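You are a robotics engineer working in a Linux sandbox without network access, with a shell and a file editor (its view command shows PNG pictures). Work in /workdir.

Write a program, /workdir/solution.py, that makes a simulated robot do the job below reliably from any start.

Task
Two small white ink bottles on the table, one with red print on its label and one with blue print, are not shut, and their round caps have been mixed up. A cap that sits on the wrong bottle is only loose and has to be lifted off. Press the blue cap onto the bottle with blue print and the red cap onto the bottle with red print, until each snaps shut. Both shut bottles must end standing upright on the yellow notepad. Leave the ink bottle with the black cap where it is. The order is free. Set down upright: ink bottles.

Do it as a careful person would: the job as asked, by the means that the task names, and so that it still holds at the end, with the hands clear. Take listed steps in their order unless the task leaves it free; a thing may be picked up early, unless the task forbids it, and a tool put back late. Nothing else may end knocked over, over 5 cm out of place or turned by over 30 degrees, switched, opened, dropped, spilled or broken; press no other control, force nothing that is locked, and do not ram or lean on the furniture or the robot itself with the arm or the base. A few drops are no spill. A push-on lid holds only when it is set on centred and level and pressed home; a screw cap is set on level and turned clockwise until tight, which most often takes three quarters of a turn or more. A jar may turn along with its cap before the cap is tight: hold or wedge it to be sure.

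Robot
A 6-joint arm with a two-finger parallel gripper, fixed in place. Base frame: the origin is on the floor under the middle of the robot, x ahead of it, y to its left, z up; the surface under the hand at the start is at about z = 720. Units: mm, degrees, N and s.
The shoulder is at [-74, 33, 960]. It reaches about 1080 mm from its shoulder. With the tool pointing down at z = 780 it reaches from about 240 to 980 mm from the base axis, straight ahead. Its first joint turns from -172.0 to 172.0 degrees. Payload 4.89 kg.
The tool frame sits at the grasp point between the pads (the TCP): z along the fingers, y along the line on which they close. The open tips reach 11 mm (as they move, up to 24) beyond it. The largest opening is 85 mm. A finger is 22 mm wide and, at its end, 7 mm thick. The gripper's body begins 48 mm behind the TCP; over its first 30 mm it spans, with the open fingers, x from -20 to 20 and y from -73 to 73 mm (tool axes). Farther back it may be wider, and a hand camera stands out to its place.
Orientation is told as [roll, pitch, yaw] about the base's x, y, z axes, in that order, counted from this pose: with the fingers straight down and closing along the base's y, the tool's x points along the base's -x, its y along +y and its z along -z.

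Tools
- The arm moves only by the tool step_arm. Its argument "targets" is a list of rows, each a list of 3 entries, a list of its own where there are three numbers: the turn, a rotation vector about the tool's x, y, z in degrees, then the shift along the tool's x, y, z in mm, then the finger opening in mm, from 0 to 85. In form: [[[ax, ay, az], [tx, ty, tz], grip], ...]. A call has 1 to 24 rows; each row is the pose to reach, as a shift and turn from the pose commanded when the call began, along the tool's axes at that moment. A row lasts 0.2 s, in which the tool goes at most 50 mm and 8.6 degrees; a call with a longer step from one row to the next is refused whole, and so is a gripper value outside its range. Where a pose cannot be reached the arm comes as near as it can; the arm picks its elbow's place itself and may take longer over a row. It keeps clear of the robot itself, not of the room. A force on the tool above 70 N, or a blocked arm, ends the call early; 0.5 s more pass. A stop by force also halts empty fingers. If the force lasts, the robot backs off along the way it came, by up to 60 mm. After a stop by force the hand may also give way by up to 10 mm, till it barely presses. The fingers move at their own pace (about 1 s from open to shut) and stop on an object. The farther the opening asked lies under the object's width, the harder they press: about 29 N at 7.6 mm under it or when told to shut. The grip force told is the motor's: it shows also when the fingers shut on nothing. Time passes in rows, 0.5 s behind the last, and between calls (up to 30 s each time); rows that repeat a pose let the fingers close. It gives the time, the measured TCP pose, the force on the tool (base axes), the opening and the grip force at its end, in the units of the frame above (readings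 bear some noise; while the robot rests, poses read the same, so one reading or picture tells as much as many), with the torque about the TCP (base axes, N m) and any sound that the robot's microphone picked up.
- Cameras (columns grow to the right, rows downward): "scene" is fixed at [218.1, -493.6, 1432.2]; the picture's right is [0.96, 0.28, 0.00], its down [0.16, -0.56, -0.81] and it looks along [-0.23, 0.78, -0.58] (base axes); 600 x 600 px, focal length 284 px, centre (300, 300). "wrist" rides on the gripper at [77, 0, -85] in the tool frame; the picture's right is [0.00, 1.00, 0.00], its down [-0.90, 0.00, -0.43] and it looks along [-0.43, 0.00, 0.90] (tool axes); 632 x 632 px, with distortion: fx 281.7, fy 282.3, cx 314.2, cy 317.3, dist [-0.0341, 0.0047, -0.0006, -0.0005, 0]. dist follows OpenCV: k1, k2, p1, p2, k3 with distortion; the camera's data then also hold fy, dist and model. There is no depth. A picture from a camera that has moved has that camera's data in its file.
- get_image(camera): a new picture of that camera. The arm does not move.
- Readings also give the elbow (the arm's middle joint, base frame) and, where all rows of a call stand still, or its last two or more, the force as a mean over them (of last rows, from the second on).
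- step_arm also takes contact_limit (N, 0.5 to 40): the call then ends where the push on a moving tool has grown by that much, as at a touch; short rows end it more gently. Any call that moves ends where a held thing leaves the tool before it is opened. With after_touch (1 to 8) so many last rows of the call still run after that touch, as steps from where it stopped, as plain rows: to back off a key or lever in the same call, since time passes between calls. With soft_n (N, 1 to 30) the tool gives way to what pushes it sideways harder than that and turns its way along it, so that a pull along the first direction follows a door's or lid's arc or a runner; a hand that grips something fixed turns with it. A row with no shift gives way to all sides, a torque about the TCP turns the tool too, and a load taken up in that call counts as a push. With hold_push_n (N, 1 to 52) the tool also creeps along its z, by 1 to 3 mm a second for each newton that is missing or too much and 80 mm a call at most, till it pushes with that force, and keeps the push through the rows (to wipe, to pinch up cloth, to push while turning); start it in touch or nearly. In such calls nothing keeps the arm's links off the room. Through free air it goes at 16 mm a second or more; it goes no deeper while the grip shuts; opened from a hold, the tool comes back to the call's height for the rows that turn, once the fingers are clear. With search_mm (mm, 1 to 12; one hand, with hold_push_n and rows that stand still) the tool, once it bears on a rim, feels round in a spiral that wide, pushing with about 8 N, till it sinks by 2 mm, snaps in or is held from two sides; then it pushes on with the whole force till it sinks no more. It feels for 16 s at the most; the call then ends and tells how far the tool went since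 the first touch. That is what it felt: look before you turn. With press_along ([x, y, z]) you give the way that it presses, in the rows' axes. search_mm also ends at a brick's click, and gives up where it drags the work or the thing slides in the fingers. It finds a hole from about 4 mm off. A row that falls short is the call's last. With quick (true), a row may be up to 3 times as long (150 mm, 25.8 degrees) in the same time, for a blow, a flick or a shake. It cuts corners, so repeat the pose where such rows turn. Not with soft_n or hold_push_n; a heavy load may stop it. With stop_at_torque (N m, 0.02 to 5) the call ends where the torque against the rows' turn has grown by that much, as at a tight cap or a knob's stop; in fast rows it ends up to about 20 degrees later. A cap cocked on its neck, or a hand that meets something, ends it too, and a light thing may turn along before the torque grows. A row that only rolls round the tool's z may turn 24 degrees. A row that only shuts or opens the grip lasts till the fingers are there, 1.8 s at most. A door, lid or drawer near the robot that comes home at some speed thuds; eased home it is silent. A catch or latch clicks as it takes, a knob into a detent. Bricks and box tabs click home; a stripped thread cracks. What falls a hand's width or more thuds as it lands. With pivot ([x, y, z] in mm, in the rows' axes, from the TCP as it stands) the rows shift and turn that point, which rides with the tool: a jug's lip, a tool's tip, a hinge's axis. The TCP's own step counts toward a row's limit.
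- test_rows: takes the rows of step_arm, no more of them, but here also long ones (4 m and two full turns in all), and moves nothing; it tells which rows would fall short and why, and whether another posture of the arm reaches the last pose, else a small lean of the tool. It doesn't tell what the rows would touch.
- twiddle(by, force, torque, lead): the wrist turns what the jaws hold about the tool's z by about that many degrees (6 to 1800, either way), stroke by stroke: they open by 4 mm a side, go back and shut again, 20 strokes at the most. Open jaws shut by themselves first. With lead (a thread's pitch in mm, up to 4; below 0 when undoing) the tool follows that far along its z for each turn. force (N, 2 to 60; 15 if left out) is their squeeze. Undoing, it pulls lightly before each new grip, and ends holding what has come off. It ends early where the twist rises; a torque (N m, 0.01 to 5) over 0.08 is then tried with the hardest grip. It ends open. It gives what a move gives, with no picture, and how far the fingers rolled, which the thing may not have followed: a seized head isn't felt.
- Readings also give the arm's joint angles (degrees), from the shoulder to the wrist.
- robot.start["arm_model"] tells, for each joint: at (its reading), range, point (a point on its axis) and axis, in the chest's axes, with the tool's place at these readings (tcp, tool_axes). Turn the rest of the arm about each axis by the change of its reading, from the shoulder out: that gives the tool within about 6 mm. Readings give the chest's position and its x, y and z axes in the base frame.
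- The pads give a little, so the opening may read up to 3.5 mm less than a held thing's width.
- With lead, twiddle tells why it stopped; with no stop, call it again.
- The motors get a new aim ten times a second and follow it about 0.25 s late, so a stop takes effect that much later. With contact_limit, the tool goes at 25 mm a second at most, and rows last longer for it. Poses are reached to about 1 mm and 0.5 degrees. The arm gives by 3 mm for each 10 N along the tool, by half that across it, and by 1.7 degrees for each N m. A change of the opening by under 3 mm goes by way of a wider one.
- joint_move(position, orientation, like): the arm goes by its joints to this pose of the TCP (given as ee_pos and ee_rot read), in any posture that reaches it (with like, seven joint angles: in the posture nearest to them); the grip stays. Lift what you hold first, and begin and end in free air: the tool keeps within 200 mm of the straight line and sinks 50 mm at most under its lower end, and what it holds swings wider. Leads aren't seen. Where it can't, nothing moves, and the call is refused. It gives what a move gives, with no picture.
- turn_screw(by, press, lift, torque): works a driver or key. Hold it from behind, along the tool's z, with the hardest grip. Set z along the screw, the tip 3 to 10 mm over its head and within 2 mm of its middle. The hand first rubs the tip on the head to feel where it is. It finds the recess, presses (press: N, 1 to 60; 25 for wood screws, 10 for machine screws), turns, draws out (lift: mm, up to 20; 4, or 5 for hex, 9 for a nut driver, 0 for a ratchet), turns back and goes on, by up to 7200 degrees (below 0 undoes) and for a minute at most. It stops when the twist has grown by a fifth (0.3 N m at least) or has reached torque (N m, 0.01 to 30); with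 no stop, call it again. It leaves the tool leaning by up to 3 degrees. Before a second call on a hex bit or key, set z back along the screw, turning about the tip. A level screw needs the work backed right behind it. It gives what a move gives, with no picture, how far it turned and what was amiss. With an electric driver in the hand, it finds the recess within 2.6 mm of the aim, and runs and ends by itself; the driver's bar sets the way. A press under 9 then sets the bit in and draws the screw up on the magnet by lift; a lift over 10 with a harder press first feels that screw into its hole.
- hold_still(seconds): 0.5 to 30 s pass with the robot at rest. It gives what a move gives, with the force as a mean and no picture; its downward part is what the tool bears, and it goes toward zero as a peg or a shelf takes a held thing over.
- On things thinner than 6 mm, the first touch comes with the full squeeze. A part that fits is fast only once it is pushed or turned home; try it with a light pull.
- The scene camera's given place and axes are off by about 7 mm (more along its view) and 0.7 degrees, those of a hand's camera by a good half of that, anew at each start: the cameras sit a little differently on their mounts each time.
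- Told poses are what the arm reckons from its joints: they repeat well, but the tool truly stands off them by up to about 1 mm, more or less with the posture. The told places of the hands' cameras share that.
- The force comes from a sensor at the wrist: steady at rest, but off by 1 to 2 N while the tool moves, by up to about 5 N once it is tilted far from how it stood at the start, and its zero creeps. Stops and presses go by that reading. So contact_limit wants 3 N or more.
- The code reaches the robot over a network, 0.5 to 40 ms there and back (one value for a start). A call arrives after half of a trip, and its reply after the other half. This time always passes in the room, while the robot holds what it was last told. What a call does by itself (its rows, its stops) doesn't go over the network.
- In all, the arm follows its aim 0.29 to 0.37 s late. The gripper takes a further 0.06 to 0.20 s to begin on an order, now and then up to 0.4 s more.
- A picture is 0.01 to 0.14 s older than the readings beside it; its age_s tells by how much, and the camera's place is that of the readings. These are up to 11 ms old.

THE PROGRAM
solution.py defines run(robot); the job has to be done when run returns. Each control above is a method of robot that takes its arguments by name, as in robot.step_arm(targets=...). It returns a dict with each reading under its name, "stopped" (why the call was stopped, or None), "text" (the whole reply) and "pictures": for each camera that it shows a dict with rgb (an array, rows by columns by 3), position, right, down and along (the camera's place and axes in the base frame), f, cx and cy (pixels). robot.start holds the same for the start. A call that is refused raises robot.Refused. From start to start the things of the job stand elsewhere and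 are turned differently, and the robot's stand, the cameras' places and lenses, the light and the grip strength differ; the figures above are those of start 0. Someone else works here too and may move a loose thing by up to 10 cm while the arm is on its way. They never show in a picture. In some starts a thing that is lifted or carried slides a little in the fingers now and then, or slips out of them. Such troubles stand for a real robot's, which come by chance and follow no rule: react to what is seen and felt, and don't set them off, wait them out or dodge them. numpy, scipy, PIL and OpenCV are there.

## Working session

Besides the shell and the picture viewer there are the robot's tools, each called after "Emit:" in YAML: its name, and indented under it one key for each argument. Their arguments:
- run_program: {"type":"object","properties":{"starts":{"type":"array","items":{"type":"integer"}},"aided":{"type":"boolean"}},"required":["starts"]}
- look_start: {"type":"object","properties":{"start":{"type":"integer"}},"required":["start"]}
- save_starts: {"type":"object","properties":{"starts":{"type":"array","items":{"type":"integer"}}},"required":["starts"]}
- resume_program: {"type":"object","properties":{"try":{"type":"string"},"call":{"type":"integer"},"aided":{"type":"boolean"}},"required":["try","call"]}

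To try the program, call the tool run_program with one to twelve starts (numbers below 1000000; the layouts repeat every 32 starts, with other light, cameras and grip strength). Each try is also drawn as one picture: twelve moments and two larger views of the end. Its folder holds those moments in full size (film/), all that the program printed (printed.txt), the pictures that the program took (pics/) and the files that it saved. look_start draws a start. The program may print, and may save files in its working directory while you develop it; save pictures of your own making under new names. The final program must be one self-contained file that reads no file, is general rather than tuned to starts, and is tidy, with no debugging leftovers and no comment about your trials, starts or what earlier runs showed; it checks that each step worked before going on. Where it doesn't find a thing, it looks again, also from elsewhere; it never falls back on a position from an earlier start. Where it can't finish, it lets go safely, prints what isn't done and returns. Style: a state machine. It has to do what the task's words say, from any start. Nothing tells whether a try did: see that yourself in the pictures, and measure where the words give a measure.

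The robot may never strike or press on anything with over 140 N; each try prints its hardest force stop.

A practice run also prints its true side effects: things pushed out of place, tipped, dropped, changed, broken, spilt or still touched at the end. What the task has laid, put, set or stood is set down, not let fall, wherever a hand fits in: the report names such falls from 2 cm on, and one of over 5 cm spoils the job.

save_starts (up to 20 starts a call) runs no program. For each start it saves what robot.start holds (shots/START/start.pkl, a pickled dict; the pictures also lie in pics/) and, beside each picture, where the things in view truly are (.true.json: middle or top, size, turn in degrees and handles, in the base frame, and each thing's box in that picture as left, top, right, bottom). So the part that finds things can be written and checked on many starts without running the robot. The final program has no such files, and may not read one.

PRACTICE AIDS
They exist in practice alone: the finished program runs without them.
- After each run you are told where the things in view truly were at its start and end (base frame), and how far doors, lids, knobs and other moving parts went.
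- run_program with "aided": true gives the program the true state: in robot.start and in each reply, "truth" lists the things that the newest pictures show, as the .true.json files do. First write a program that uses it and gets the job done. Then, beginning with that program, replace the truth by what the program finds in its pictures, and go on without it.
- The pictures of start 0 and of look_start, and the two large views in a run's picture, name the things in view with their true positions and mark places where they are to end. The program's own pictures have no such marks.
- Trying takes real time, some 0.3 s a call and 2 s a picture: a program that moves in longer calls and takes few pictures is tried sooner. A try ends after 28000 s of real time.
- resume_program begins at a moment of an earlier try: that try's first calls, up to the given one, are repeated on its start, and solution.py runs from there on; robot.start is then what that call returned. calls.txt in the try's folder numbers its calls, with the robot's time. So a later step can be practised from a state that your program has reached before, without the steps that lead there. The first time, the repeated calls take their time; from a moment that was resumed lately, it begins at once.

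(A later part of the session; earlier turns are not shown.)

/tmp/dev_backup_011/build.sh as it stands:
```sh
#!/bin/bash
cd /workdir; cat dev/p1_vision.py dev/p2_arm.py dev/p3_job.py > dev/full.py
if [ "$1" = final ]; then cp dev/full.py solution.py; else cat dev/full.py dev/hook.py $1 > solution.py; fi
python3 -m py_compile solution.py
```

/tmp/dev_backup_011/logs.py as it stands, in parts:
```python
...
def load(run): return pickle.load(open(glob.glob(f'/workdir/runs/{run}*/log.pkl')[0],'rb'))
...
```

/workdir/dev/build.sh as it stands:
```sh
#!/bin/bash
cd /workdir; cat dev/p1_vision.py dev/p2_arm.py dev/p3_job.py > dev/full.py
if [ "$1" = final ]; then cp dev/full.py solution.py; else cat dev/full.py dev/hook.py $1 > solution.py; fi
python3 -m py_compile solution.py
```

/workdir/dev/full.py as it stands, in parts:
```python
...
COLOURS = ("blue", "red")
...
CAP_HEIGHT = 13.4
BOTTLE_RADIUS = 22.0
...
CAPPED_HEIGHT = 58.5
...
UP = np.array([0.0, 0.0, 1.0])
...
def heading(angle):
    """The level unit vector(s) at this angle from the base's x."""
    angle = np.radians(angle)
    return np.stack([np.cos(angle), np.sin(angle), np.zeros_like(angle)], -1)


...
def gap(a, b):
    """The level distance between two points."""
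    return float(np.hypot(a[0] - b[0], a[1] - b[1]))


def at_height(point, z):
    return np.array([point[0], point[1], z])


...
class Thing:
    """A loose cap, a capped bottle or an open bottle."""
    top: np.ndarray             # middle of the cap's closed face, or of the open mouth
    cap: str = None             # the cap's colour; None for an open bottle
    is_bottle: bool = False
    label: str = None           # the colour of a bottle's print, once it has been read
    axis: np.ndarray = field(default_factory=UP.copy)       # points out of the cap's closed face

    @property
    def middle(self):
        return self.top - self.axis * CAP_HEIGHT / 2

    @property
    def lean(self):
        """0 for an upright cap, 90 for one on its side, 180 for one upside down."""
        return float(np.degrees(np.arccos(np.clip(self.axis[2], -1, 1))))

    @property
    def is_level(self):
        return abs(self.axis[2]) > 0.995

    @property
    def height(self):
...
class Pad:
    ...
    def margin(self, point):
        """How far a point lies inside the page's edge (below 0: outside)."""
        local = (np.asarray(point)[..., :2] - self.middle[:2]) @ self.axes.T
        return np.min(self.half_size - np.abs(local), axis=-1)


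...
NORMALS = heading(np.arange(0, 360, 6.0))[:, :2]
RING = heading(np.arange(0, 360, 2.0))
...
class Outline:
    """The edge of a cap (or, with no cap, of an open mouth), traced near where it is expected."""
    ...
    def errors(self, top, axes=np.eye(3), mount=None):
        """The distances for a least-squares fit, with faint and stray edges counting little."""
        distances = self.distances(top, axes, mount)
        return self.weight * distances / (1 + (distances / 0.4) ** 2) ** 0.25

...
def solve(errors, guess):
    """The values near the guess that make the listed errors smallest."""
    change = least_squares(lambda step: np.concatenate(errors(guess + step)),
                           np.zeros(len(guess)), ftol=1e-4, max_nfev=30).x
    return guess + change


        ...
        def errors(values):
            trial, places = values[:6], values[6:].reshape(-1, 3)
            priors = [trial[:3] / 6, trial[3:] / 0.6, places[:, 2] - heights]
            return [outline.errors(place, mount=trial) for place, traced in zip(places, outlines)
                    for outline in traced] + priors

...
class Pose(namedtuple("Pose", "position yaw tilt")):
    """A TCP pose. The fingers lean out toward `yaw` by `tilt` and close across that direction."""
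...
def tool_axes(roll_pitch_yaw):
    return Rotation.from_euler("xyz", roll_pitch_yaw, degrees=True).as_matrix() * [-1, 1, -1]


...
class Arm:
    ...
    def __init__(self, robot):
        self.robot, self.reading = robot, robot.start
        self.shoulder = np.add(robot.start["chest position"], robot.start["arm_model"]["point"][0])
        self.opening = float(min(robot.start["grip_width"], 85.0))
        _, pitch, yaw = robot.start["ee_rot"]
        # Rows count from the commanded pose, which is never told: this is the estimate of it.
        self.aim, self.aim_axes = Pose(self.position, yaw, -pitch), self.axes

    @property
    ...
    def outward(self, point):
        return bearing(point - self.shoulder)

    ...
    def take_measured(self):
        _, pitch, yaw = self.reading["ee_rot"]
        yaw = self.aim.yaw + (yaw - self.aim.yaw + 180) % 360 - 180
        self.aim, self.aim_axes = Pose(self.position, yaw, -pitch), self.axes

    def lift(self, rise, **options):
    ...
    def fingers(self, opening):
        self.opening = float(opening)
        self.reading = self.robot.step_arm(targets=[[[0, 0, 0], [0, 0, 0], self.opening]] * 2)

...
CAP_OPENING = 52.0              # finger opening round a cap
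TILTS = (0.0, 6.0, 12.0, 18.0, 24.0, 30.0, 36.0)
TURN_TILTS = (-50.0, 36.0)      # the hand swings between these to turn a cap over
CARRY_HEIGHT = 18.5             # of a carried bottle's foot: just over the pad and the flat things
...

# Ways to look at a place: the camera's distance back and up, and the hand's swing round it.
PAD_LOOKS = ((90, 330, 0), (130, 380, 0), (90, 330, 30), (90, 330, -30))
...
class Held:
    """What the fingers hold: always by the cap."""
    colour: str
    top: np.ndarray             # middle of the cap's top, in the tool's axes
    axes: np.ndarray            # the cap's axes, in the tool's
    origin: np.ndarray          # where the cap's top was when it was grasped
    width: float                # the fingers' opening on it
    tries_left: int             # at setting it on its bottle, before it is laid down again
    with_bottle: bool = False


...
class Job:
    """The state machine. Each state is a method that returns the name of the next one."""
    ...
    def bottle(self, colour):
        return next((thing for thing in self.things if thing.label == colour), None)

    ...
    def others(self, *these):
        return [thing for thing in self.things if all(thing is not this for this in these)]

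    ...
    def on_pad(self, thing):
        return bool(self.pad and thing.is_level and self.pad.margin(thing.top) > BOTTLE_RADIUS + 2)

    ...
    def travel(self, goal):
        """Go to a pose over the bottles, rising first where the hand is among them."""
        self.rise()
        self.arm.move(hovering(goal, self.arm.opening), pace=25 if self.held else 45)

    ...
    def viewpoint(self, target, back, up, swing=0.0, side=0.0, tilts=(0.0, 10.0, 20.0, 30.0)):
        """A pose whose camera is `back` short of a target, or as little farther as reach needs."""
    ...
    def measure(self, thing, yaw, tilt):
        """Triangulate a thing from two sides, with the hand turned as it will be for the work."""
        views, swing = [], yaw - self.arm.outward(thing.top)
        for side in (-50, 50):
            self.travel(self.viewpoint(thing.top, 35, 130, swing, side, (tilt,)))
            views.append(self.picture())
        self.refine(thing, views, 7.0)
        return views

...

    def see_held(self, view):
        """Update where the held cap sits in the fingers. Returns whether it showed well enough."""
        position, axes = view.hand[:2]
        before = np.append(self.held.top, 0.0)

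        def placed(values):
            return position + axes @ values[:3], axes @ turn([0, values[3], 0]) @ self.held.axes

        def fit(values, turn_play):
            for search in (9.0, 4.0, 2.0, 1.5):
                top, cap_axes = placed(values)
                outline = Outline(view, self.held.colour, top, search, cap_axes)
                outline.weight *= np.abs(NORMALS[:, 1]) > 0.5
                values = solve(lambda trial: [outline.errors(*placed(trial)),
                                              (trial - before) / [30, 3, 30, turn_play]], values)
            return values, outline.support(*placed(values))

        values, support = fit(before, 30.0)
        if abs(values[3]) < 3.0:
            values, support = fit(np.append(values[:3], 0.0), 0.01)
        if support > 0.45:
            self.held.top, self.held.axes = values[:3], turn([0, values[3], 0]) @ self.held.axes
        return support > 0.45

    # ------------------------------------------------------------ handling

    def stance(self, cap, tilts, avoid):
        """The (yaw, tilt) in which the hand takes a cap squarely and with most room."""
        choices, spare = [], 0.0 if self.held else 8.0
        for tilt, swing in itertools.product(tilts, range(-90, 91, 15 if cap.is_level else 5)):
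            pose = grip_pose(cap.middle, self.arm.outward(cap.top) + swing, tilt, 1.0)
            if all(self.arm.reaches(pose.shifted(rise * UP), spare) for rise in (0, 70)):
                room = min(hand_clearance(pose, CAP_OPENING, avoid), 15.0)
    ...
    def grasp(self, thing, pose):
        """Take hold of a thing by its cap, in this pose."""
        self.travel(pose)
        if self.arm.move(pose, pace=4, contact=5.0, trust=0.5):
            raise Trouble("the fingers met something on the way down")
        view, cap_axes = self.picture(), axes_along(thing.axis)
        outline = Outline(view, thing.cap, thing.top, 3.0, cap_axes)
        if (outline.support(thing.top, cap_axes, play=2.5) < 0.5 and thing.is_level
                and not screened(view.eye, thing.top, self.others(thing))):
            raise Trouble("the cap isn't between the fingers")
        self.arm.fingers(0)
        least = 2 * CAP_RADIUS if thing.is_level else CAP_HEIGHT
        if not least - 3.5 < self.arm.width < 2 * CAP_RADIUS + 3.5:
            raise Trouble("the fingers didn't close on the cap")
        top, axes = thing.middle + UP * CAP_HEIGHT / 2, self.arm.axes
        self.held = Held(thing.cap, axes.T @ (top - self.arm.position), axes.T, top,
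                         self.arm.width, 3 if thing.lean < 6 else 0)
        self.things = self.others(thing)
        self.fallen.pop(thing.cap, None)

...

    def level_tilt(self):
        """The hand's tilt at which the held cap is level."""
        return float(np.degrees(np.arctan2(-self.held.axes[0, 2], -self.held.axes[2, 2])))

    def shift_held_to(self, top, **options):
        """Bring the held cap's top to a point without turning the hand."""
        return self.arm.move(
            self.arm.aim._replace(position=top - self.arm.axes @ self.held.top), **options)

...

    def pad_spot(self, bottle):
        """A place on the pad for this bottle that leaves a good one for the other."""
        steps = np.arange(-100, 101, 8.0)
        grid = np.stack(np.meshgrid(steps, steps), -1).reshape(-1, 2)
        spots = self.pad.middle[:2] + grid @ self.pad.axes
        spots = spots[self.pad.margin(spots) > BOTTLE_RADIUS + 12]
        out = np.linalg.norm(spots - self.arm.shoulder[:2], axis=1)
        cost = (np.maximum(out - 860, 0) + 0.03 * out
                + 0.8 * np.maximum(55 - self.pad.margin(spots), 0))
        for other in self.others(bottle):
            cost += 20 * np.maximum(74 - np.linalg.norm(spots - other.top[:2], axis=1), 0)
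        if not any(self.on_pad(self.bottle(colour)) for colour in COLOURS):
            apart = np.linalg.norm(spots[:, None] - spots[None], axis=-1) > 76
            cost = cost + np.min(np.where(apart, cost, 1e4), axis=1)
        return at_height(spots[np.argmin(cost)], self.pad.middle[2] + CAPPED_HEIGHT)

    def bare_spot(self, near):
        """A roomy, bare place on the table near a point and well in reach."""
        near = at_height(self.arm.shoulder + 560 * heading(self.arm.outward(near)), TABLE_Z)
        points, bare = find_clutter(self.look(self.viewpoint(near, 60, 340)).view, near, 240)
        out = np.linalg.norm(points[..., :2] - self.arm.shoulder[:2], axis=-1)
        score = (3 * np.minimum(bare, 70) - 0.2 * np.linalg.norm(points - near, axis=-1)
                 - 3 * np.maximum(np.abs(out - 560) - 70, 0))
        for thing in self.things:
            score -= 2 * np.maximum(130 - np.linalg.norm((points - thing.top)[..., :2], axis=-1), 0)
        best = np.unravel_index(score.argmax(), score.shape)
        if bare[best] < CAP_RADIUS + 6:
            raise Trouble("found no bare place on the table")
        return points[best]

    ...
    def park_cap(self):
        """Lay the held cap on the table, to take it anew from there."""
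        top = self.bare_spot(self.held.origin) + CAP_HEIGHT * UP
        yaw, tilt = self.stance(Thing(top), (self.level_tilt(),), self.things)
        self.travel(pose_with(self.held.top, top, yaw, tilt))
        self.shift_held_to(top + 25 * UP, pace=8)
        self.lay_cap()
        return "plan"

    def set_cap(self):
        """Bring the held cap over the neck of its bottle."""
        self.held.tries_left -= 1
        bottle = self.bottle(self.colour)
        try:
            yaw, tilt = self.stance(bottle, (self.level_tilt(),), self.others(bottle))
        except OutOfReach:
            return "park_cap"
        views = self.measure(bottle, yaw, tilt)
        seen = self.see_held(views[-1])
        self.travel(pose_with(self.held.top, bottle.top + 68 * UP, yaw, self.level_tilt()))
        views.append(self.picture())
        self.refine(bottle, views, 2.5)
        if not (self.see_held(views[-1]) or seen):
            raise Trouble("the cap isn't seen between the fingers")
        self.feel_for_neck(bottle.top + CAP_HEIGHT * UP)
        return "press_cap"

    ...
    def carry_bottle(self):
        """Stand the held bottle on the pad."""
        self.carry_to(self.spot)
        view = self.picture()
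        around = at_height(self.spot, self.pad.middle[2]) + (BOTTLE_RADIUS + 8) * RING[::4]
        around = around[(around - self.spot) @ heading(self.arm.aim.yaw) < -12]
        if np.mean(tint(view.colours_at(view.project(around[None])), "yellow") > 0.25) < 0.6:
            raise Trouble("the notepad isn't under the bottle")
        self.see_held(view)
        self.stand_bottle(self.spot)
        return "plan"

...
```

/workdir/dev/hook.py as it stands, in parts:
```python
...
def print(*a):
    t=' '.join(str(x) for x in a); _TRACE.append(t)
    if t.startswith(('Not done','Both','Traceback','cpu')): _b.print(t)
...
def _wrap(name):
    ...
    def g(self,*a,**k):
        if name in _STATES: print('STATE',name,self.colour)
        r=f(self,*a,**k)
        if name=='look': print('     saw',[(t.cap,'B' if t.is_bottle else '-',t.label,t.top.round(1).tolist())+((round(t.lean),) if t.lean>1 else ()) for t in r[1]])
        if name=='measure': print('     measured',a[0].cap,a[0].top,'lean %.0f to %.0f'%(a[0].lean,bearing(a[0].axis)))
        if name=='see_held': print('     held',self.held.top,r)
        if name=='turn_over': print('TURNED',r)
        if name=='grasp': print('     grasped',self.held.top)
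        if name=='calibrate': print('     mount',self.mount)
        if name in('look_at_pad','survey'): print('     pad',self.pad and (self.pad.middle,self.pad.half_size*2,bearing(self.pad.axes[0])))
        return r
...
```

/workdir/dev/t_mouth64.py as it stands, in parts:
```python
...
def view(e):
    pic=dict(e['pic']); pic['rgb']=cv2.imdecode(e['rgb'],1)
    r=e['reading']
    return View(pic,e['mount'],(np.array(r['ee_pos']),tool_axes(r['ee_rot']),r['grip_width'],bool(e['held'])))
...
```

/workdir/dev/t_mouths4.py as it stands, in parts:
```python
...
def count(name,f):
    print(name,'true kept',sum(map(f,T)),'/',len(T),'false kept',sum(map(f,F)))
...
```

```bash
cd /workdir/dev && python3 - <<'EOF'
def edit(path, pairs):
    s=open(path).read()
    for old,new in pairs:
        assert s.count(old)==1,(path,old,s.count(old))
        s=s.replace(old,new)
    open(path,'w').write(s)
s=open('p3_job.py').read()
def between(a,b): return s[s.index(a):s.index(b)]
edit('p2_arm.py',[
('''    @property
    def width(self):
''','''    @property
    def tilt(self):
        return -self.reading["ee_rot"][1]

    @property
    def width(self):
'''),
('''        _, pitch, yaw = robot.start["ee_rot"]
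        # Rows count from the commanded pose, which is never told: this is the estimate of it.
        self.aim, self.aim_axes = Pose(self.position, yaw, -pitch), self.axes
''','''        # Rows count from the commanded pose, which is never told: this is the estimate of it.
        self.aim, self.aim_axes = Pose(self.position, self.reading["ee_rot"][2], self.tilt), self.axes
'''.replace("self.aim, self.aim_axes = Pose(self.position, self.reading[\"ee_rot\"][2], self.tilt), self.axes","self.aim = Pose(self.position, self.reading[\"ee_rot\"][2], self.tilt)\n        self.aim_axes = self.axes")),
('''        _, pitch, yaw = self.reading["ee_rot"]
        yaw = self.aim.yaw + (yaw - self.aim.yaw + 180) % 360 - 180
        self.aim, self.aim_axes = Pose(self.position, yaw, -pitch), self.axes
''','''        yaw = self.aim.yaw + (self.reading["ee_rot"][2] - self.aim.yaw + 180) % 360 - 180
        self.aim, self.aim_axes = Pose(self.position, yaw, self.tilt), self.axes
'''),
])
edit('p3_job.py',[
('TILTS = (0.0, 6.0, 12.0, 18.0, 24.0, 30.0, 36.0)\n','TILTS = np.arange(0.0, 49.0, 6.0)       # leaning the fingers outward lengthens the reach\n'),
('''    axes: np.ndarray            # the cap's axes, in the tool's
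''','''    grasp_tilt: float           # the hand's tilt when it grasped
    level_tilt: float           # the hand's tilt at which the cap is level now
'''),
(between("    def see_held(self, view):","    # ------------------------------------------------------------ handling"),
'''    def see_held(self, view):
        """Update where the held cap sits in the fingers. Returns whether it showed well enough.

        A twist between the pads can be told only where no bottle's neck is behind the cap's edge.
        """
        position, axes = view.hand[:2]
        before = np.append(self.held.top, self.held.grasp_tilt)

        def placed(values):
            return position + axes @ values[:3], axes @ tool_axes([0.0, -values[3], 0.0]).T

        def fit(values, twist_play):
            for search in (9.0, 4.0, 2.0, 1.5):
                top, cap_axes = placed(values)
                outline = Outline(view, self.held.colour, top, search, cap_axes)
                outline.weight *= np.abs(NORMALS[:, 1]) > 0.5
                values = solve(lambda trial: [outline.errors(*placed(trial)),
                                              (trial - before) / [30, 3, 30, twist_play]], values)
            return values, outline.support(*placed(values))

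        values, support = fit(before, 30.0)
        if self.held.with_bottle or abs(values[3] - before[3]) < 4.0:
            values, support = fit(np.append(values[:3], before[3]), 0.01)
        if support > 0.45:
            self.held.top, self.held.level_tilt = values[:3], values[3]
        return support > 0.45

'''),
('''        top, axes = thing.middle + UP * CAP_HEIGHT / 2, self.arm.axes
        self.held = Held(thing.cap, axes.T @ (top - self.arm.position), axes.T, top,
                         self.arm.width, 3 if thing.lean < 6 else 0)
''','''        top = thing.middle + UP * CAP_HEIGHT / 2
        self.held = Held(thing.cap, (top - self.arm.position) @ self.arm.axes, self.arm.tilt,
                         self.arm.tilt, top, self.arm.width, 2 if thing.lean < 6 else 0)
'''),
(between("    def level_tilt(self):","    def shift_held_to"),''),
('self.stance(Thing(top), (self.level_tilt(),), self.things)','self.stance(Thing(top), (self.held.level_tilt,), self.things)'),
('self.stance(bottle, (self.level_tilt(),), self.others(bottle))','self.stance(bottle, (self.held.level_tilt,), self.others(bottle))'),
('yaw, self.level_tilt()))','yaw, self.held.level_tilt))'),
('''        views, swing = [], yaw - self.arm.outward(thing.top)
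        for side in (-50, 50):
            self.travel(self.viewpoint(thing.top, 35, 130, swing, side, (tilt,)))
''','''        views, swing = [], yaw - self.arm.outward(thing.top)
        up, back, _ = 135 * heading(max(15.0, tilt))
        for side in (-50, 50):
            self.travel(self.viewpoint(thing.top, back, up, swing, side, (tilt,)))
'''),
(between("    def pad_spot(self, bottle):","    def bare_spot"),
'''    def pad_spot(self, bottle):
        """The best place on the pad for this bottle; for the first one, the farther of two."""
        steps = np.arange(-100, 101, 4.0)
        grid = np.stack(np.meshgrid(steps, steps), -1).reshape(-1, 2)
        spots = self.pad.middle[:2] + grid @ self.pad.axes
        spots = spots[self.pad.margin(spots) > BOTTLE_RADIUS + 6]
        out = np.linalg.norm(spots - self.arm.shoulder[:2], axis=1)

        def crowding(places):
            return np.interp(np.linalg.norm(spots[:, None] - places, axis=-1), *CROWDING_COST)

        cost = (np.interp(out, *REACH_COST) + np.interp(self.pad.margin(spots), *EDGE_COST)
                + crowding(np.array([other.top[:2] for other in self.others(bottle)])).sum(axis=1))
        best = np.argmin(cost)
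        if not any(self.on_pad(self.bottle(colour)) for colour in COLOURS):
            pairs = cost[:, None] + cost + crowding(spots)
            best = max(np.unravel_index(pairs.argmin(), pairs.shape), key=lambda index: out[index])
        return at_height(spots[best], self.pad.middle[2] + CAPPED_HEIGHT)

'''),
('''# Ways to look at a place:''','''# What counts against a place on the pad, as (distances, costs): its distance from the shoulder,
# from the page's edge and from another thing.
REACH_COST = ((0, 860, 1000, 1055, 1255), (0, 25, 170, 390, 9000))
EDGE_COST = ((28, 34, 55), (55, 17, 0))
CROWDING_COST = ((0, 64, 76), (9000, 80, 0))

# Ways to look at a place:'''),
('self.pad.margin(thing.top) > BOTTLE_RADIUS + 2)','self.pad.margin(thing.top) > BOTTLE_RADIUS)'),
('''        around = around[(around - self.spot) @ heading(self.arm.aim.yaw) < -12]
''','''        near_side = (around - self.spot) @ heading(self.arm.aim.yaw) < -12
        around = around[near_side & (self.pad.margin(around) > 4)]
'''),
])
EOF
sed -i 's/self.level_tilt()/self.held.level_tilt/g' x_*.py; sed -i "s/print('     held',self.held.top,r)/print('     held',self.held.top,'twist %.1f'%(self.held.level_tilt-self.held.grasp_tilt),r)/" hook.py; ./build.sh; awk 'length>100{print FILENAME": "FNR": "length}' p1_vision.py p2_arm.py p3_job.py; grep -n "held.axes\|level_tilt" p3_job.py
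python3 - <<'EOF'
import pickle,time
from full import *
np.set_printoptions(precision=1,suppress=True,linewidth=200)
class R: Refused=Exception
r=R(); r.start=pickle.load(open('/workdir/shots/24/start.pkl','rb'))
j=Job(r)
for out in (750,900,1000,1041,1080,1110):
  for ang in (0,30,45,60,90):
    j.pad=Pad(at_height(j.arm.shoulder+out*heading(22.),728),np.array([188.4,145.2])/2,heading(np.array([22.+ang,112.+ang]))[:,:2],True,1)
    b=Thing(np.array([460,379,778.5]),'blue',True,'blue'); c=Thing(np.array([539,314,778.5]),'red',True,'red'); j.things=[b,c]
    t=time.time(); s=j.pad_spot(b); b.top=s+np.array([1.5,-1.5,0]); s2=j.pad_spot(c)
    around = at_height(s2, 728) + (BOTTLE_RADIUS + 8) * RING[::4]
    n=np.sum(((around-s2)@heading(j.arm.outward(s2))<-12)&(j.pad.margin(around)>4))
    print(out,ang,'out %.0f %.0f margin %.0f %.0f apart %.0f  n %d  %.2fs'%(gap(s,j.arm.shoulder),gap(s2,j.arm.shoulder),j.pad.margin(s),j.pad.margin(s2),gap(b.top,s2),n,time.time()-t))
EOF
```

```text
33:    level_tilt: float           # the hand's tilt at which the cap is level now
308:            self.held.top, self.held.level_tilt = values[:3], values[3]
598:        yaw, tilt = self.stance(Thing(top), (self.held.level_tilt,), self.things)
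609:            yaw, tilt = self.stance(bottle, (self.held.level_tilt,), self.others(bottle))
614:        self.travel(pose_with(self.held.top, bottle.top + 68 * UP, yaw, self.held.level_tilt))
750 0 out 786 714 margin 57 58 apart 76  n 17  0.04s
750 30 out 787 711 margin 58 57 apart 78  n 17  0.02s
750 45 out 784 713 margin 58 57 apart 77  n 17  0.02s
750 60 out 755 747 margin 57 57 apart 77  n 17  0.02s
750 90 out 735 735 margin 54 57 apart 78  n 16  0.02s
900 0 out 865 841 margin 37 33 apart 78  n 17  0.02s
900 30 out 866 858 margin 34 37 apart 77  n 16  0.02s
900 45 out 881 862 margin 37 34 apart 77  n 17  0.02s
900 60 out 884 859 margin 37 46 apart 76  n 17  0.02s
900 90 out 865 865 margin 37 37 apart 78  n 17  0.02s
1000 0 out 941 941 margin 33 33 apart 78  n 17  0.02s
1000 30 out 968 928 margin 34 33 apart 78  n 14  0.02s
1000 45 out 997 932 margin 53 34 apart 77  n 17  0.02s
1000 60 out 977 939 margin 37 34 apart 75  n 17  0.02s
1000 90 out 965 965 margin 37 37 apart 78  n 17  0.02s
1041 0 out 982 982 margin 33 34 apart 78  n 16  0.02s
1041 30 out 1009 969 margin 34 33 apart 78  n 14  0.02s
1041 45 out 1016 1002 margin 33 34 apart 76  n 17  0.02s
1041 60 out 1015 980 margin 33 34 apart 75  n 17  0.02s
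1041 90 out 1002 1002 margin 33 33 apart 78  n 12  0.02s
1080 0 out 1021 1017 margin 34 30 apart 78  n 9  0.02s
1080 30 out 1046 1003 margin 34 29 apart 78  n 4  0.02s
1080 45 out 1055 1004 margin 33 29 apart 67  n 4  0.02s
1080 60 out 1052 1010 margin 33 29 apart 75  n 5  0.02s
1080 90 out 1041 1041 margin 33 33 apart 78  n 12  0.02s
1110 0 out 1051 1047 margin 34 30 apart 78  n 9  0.02s
1110 30 out 1064 1047 margin 30 29 apart 64  n 11  0.02s
1110 45 out 1074 1060 margin 29 30 apart 65  n 11  0.02s
1110 60 out 1072 1055 margin 29 30 apart 64  n 13  0.02s
1110 90 out 1067 1067 margin 29 29 apart 78  n 7  0.02s
```

```bash
cd /workdir && cat > dev/x_far.py <<'EOF'

REACH_COST = ((0, 1040, 1058, 1100), (3000, 20, 0, 9000))
EOF
dev/build.sh dev/x_far.py
```

```text
(no output)
```

Emit:
run_program:
  starts: [88,73,58]
  aided: true

```text
start 88: the program ran to its end; ended at 240 s after 181 calls; force stops 0; side effects: none; picture: runs/020_start88/film.png
truly, at the start (base frame, mm): ink refill pot middle [659.0, 379.0, 748.0], turned 156.0 degrees; ink refill pot middle [738.0, 314.0, 748.0], turned -45.0 degrees; test log pad middle [1017.0, 394.0, 724.0], turned 143.0 degrees; refill pot cap middle [738.0, 314.0, 772.0], turned -45.0 degrees; refill pot cap middle [827.0, 262.0, 727.0], turned -45.0 degrees; refill pot cap middle [894.0, 173.0, 772.0], turned -45.0 degrees; ink refill pot middle [894.0, 173.0, 748.0], turned -45.0 degrees
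truly, at the end (base frame, mm): ink refill pot middle [1012.0, 452.0, 756.0], turned 147.0 degrees; ink refill pot middle [1039.0, 380.0, 756.0], turned -34.0 degrees; test log pad middle [1017.0, 394.0, 724.0], turned 143.0 degrees; refill pot cap middle [1039.0, 380.0, 780.0], turned -28.0 degrees; refill pot cap middle [1012.0, 452.0, 780.0], turned -50.0 degrees; marker cap middle [923.0, 646.0, 848.0], turned -4.0 degrees; marker cap middle [906.0, 644.0, 846.0], turned 1.0 degrees; refill pot cap middle [894.0, 173.0, 772.0], turned -45.0 degrees; marker cap middle [934.0, 659.0, 848.0], turned -116.0 degrees; marker cap middle [915.0, 662.0, 848.0], turned -24.0 degrees; ink refill pot middle [894.0, 173.0, 748.0], turned -45.0 degrees; marker middle [917.0, 659.0, 794.0], turned -4.0 degrees; marker middle [900.0, 661.0, 794.0], turned 1.0 degrees; marker middle [929.0, 672.0, 795.0], turned -116.0 degrees; pen cup middle [911.0, 671.0, 773.0], turned -45.0 degrees
Both bottles are shut and stand on the notepad.
cpu 10 visits {'survey': 1, 'calibrate': 1, 'plan': 7, 'take_cap': 2, 'set_cap': 2, 'press_cap': 2, 'take_bottle': 2, 'carry_bottle': 2, 'verify': 1}

start 73: the program ran to its end; ended at 237 s after 177 calls; force stops 0; side effects: none; picture: runs/020_start73/film.png
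truly, at the start (base frame, mm): ink refill pot middle [108.0, 796.0, 748.0], turned 73.0 degrees; ink refill pot middle [264.0, 700.0, 748.0], turned 0.0 degrees; test log pad middle [371.0, 961.0, 724.0], turned -145.0 degrees; marker cap middle [-368.0, 678.0, 732.0], turned -92.0 degrees; marker middle [-423.0, 678.0, 731.0], turned -92.0 degrees; marker middle [-417.0, 708.0, 731.0], turned 88.0 degrees; ruler middle [-90.0, 688.0, 721.0], turned 2.0 degrees; marker cap middle [-368.0, 741.0, 732.0], turned 92.0 degrees; tray of untested markers middle [-420.0, 725.0, 727.0], turned 0.0 degrees; marker middle [-423.0, 741.0, 731.0], turned 92.0 degrees; marker cap middle [-472.0, 708.0, 732.0], turned 88.0 degrees
truly, at the end (base frame, mm): ink refill pot middle [331.0, 1013.0, 756.0], turned 61.0 degrees; ink refill pot middle [401.0, 980.0, 756.0], turned 12.0 degrees; test log pad middle [371.0, 961.0, 724.0], turned -145.0 degrees; refill pot cap middle [401.0, 980.0, 780.0], turned 5.0 degrees; refill pot cap middle [331.0, 1013.0, 780.0], turned 1.0 degrees; marker cap middle [185.0, 1096.0, 846.0], turned 46.0 degrees; marker cap middle [197.0, 1110.0, 848.0], turned 41.0 degrees; marker cap middle [195.0, 1126.0, 848.0], turned -71.0 degrees; marker cap middle [180.0, 1115.0, 848.0], turned 21.0 degrees; marker middle [183.0, 1114.0, 794.0], turned 41.0 degrees; marker middle [170.0, 1104.0, 794.0], turned 46.0 degrees; pen cup middle [171.0, 1119.0, 773.0], turned 0.0 degrees
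Both bottles are shut and stand on the notepad.
cpu 11 visits {'survey': 1, 'calibrate': 1, 'plan': 7, 'take_cap': 2, 'set_cap': 2, 'press_cap': 2, 'take_bottle': 2, 'carry_bottle': 2, 'verify': 1}

start 58: the program ran to its end; ended at 240 s after 176 calls; force stops 0; side effects: none; picture: runs/020_start58/film.png
truly, at the start (base frame, mm): ink refill pot middle [88.0, 724.0, 748.0], turned 47.0 degrees; ink refill pot middle [200.0, 667.0, 748.0], turned 0.0 degrees; test log pad middle [239.0, 988.0, 724.0], turned 93.0 degrees; ruler middle [-190.0, 688.0, 721.0], turned 2.0 degrees
truly, at the end (base frame, mm): ink refill pot middle [304.0, 1019.0, 756.0], turned 36.0 degrees; ink refill pot middle [227.0, 1024.0, 756.0], turned -13.0 degrees; test log pad middle [239.0, 988.0, 724.0], turned 93.0 degrees; refill pot cap middle [227.0, 1024.0, 780.0], turned -7.0 degrees; refill pot cap middle [304.0, 1019.0, 780.0], turned -1.0 degrees; marker cap middle [97.0, 1110.0, 848.0], turned 41.0 degrees; marker cap middle [85.0, 1096.0, 846.0], turned 46.0 degrees; marker cap middle [95.0, 1126.0, 848.0], turned -71.0 degrees; marker cap middle [80.0, 1115.0, 848.0], turned 21.0 degrees; marker middle [83.0, 1114.0, 794.0], turned 41.0 degrees; marker middle [70.0, 1104.0, 794.0], turned 46.0 degrees; pen cup middle [71.0, 1119.0, 773.0], turned 0.0 degrees; refill pot cap middle [410.0, 677.0, 772.0], turned 0.0 degrees; ink refill pot middle [410.0, 677.0, 748.0], turned 0.0 degrees
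Both bottles are shut and stand on the notepad.
cpu 10 visits {'survey': 1, 'calibrate': 1, 'plan': 7, 'take_cap': 2, 'set_cap': 2, 'press_cap': 2, 'take_bottle': 2, 'carry_bottle': 2, 'verify': 1}
```

```bash
cd /workdir && cat > dev/probes.sh <<'EOF'
#!/bin/bash
for d in /workdir/runs/$1*; do echo -n "$(basename $d) probes:"; awk '/^STATE set_cap/{p=1;n=0;next} /^STATE/{if(p)printf " %d",n; p=0} p&&/as much as/{n++}' $d/trace.txt; echo -n "  twists:"; grep -o 'twist -\?[0-9.]*' $d/trace.txt | grep -v 'twist -\?0.0' | tr '\n' ' '; echo -n " grasp pitches:"; grep -B1 grasped $d/trace.txt | grep -o 'r\[[^]]*\]' | cut -d, -f2 | tr -d '\n'; echo; done
EOF
chmod +x dev/probes.sh; dev/probes.sh 020_; dev/probes.sh 015_
cat > dev/ends.py <<'EOF'
import sys,glob,cv2,numpy as np
ims=[]
for d in sorted(glob.glob(f'/workdir/runs/{sys.argv[1]}*'),key=lambda d:int(d.split('start')[1])):
    f=sorted(glob.glob(d+'/pics/*_wrist.png'))[-2]
    im=cv2.imread(f)[150:450,166:466]; im=np.clip(im*(200/np.percentile(im,90)),0,255).astype(np.uint8)
    im=cv2.resize(im,None,fx=1.5,fy=1.5,interpolation=cv2.INTER_CUBIC)
    cv2.putText(im,d.split('_')[-1],(5,20),0,.7,(0,0,255),2); ims.append(im)
while len(ims)%4: ims.append(ims[0]*0)
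cv2.imwrite('/tmp/a.png',np.vstack([np.hstack(ims[i:i+4]) for i in range(0,len(ims),4)]))
EOF
python3 dev/ends.py 017_
```

```text
020_start58 probes: 1 3  twists: grasp pitches: 0.0 0.3 -47.8 -36.0
020_start73 probes: 1 3  twists: grasp pitches: -0.2 0.3 -48.1 -36.0
020_start88 probes: 4 1  twists: grasp pitches: -0.1 -0.1 -47.8 -48.1
015_start35 probes: 0 4 1  twists: grasp pitches: 0.2 0.3 -0.2 -0.1
015_start38 probes: 1 1  twists: grasp pitches: 0.0 0.0 -6.1 -11.8
015_start39 probes: 1 1  twists: grasp pitches: -0.1 0.1 0.1 0.2
015_start40 probes: 3 1  twists: grasp pitches: -0.1 0.0 -0.3 0.1
015_start42 probes: 1 1  twists: grasp pitches: 0.1 -0.1 -0.2 0.0
015_start43 probes: 1 1  twists: grasp pitches: 0.1 -0.2 0.0 -0.1
015_start44 probes: 1 1  twists: grasp pitches: -0.1 -0.1 0.0 0.2
015_start46 probes: 1 1  twists: grasp pitches: 0.1 0.0 -0.1 -5.8
015_start64 probes: 2 0 1  twists: grasp pitches: 0.0 0.1 -0.1 -0.1
015_start65 probes: 1 1  twists: grasp pitches: -0.2 -0.2 -0.2 -0.2
015_start66 probes: 1 2  twists: grasp pitches: -0.2 -0.2 -12.0 0.1
015_start67 probes: 1 1  twists: grasp pitches: -0.1 0.0 0.0 -0.3
```

View /tmp/a.png

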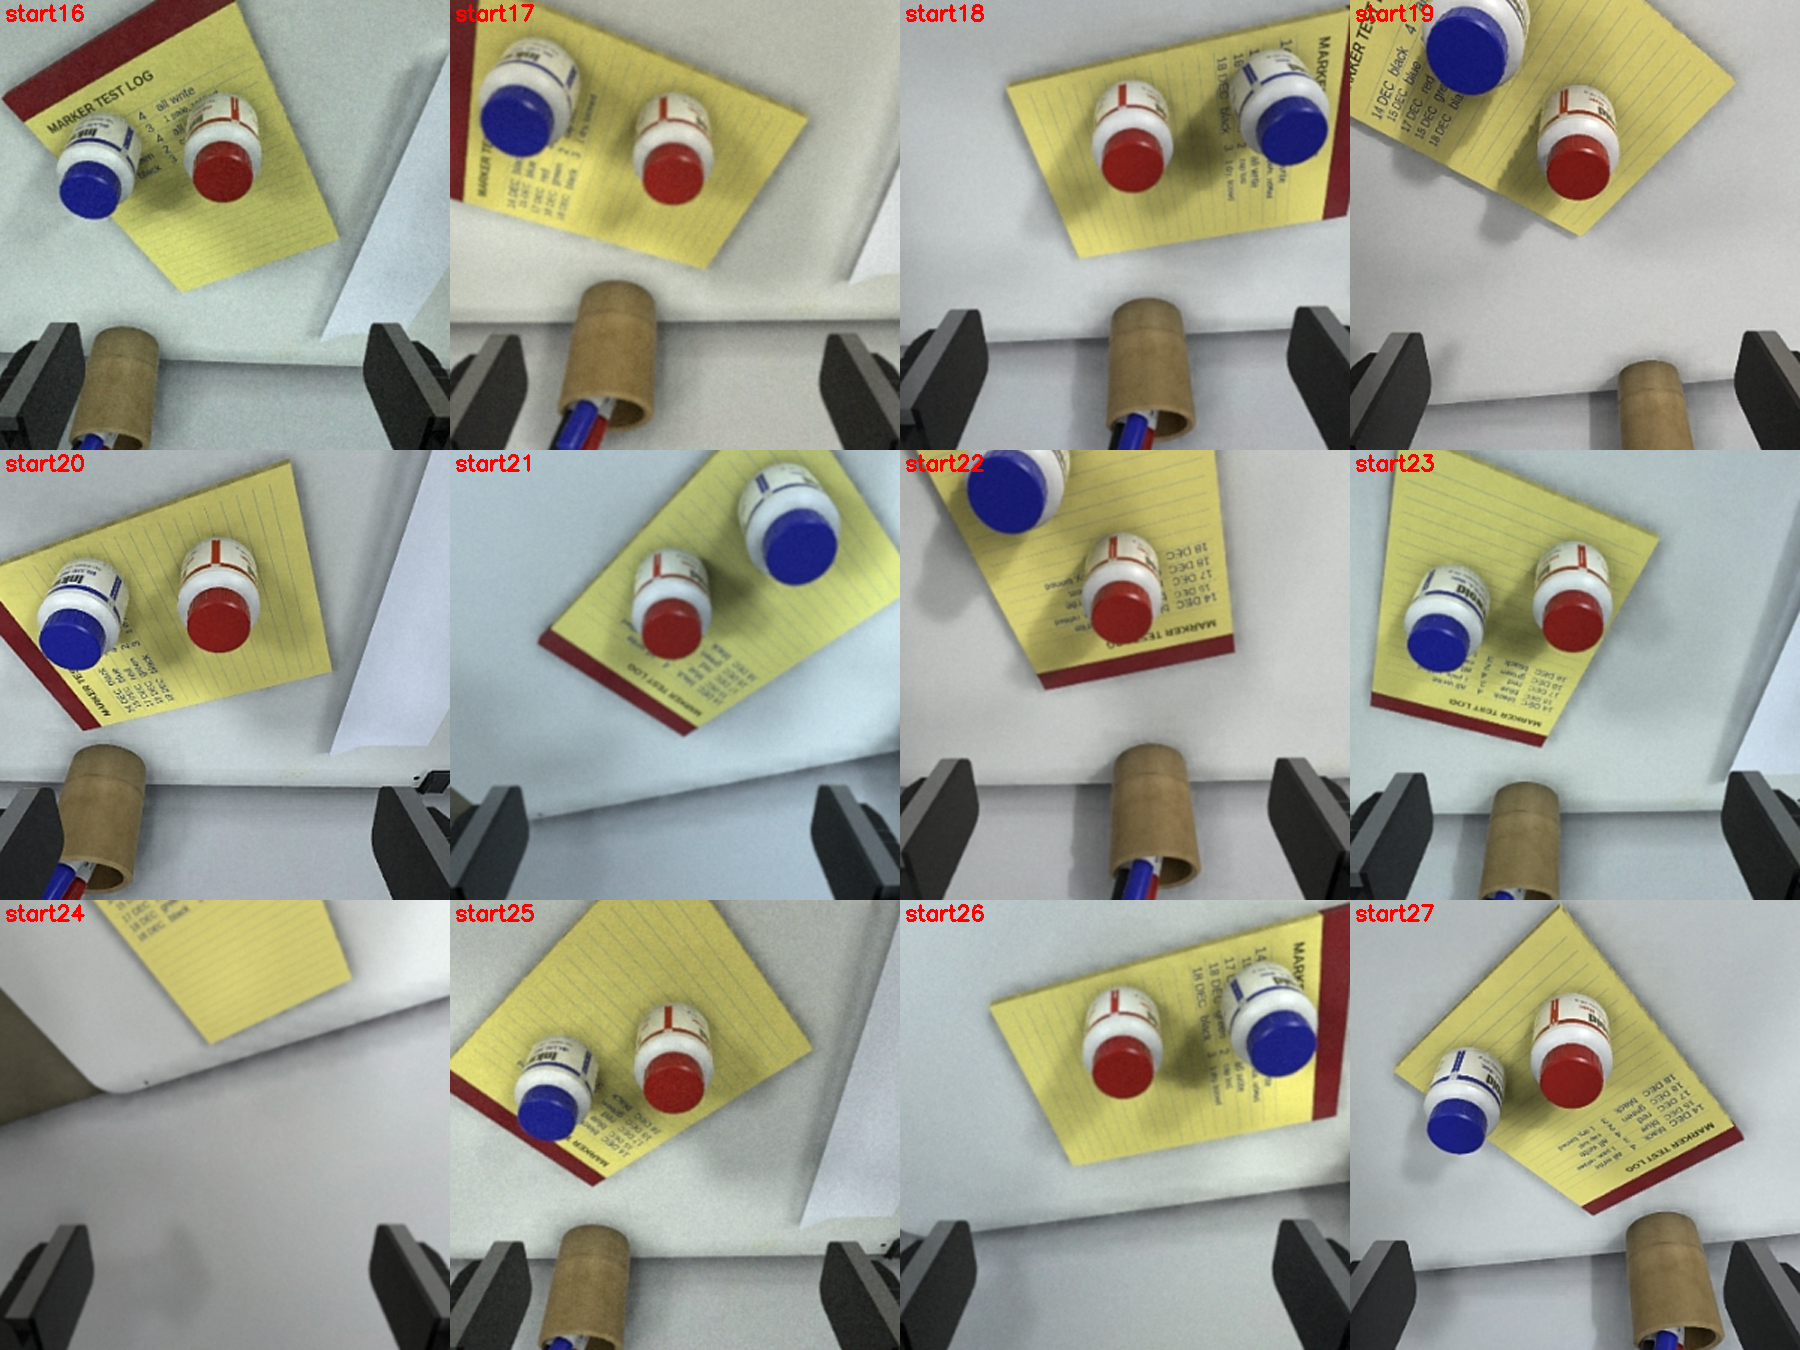

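```bash
cd /workdir && dev/build.sh; df -h /workdir | tail -1
```

```text
/dev/vda        252G  6.7G   75G   9% /
```

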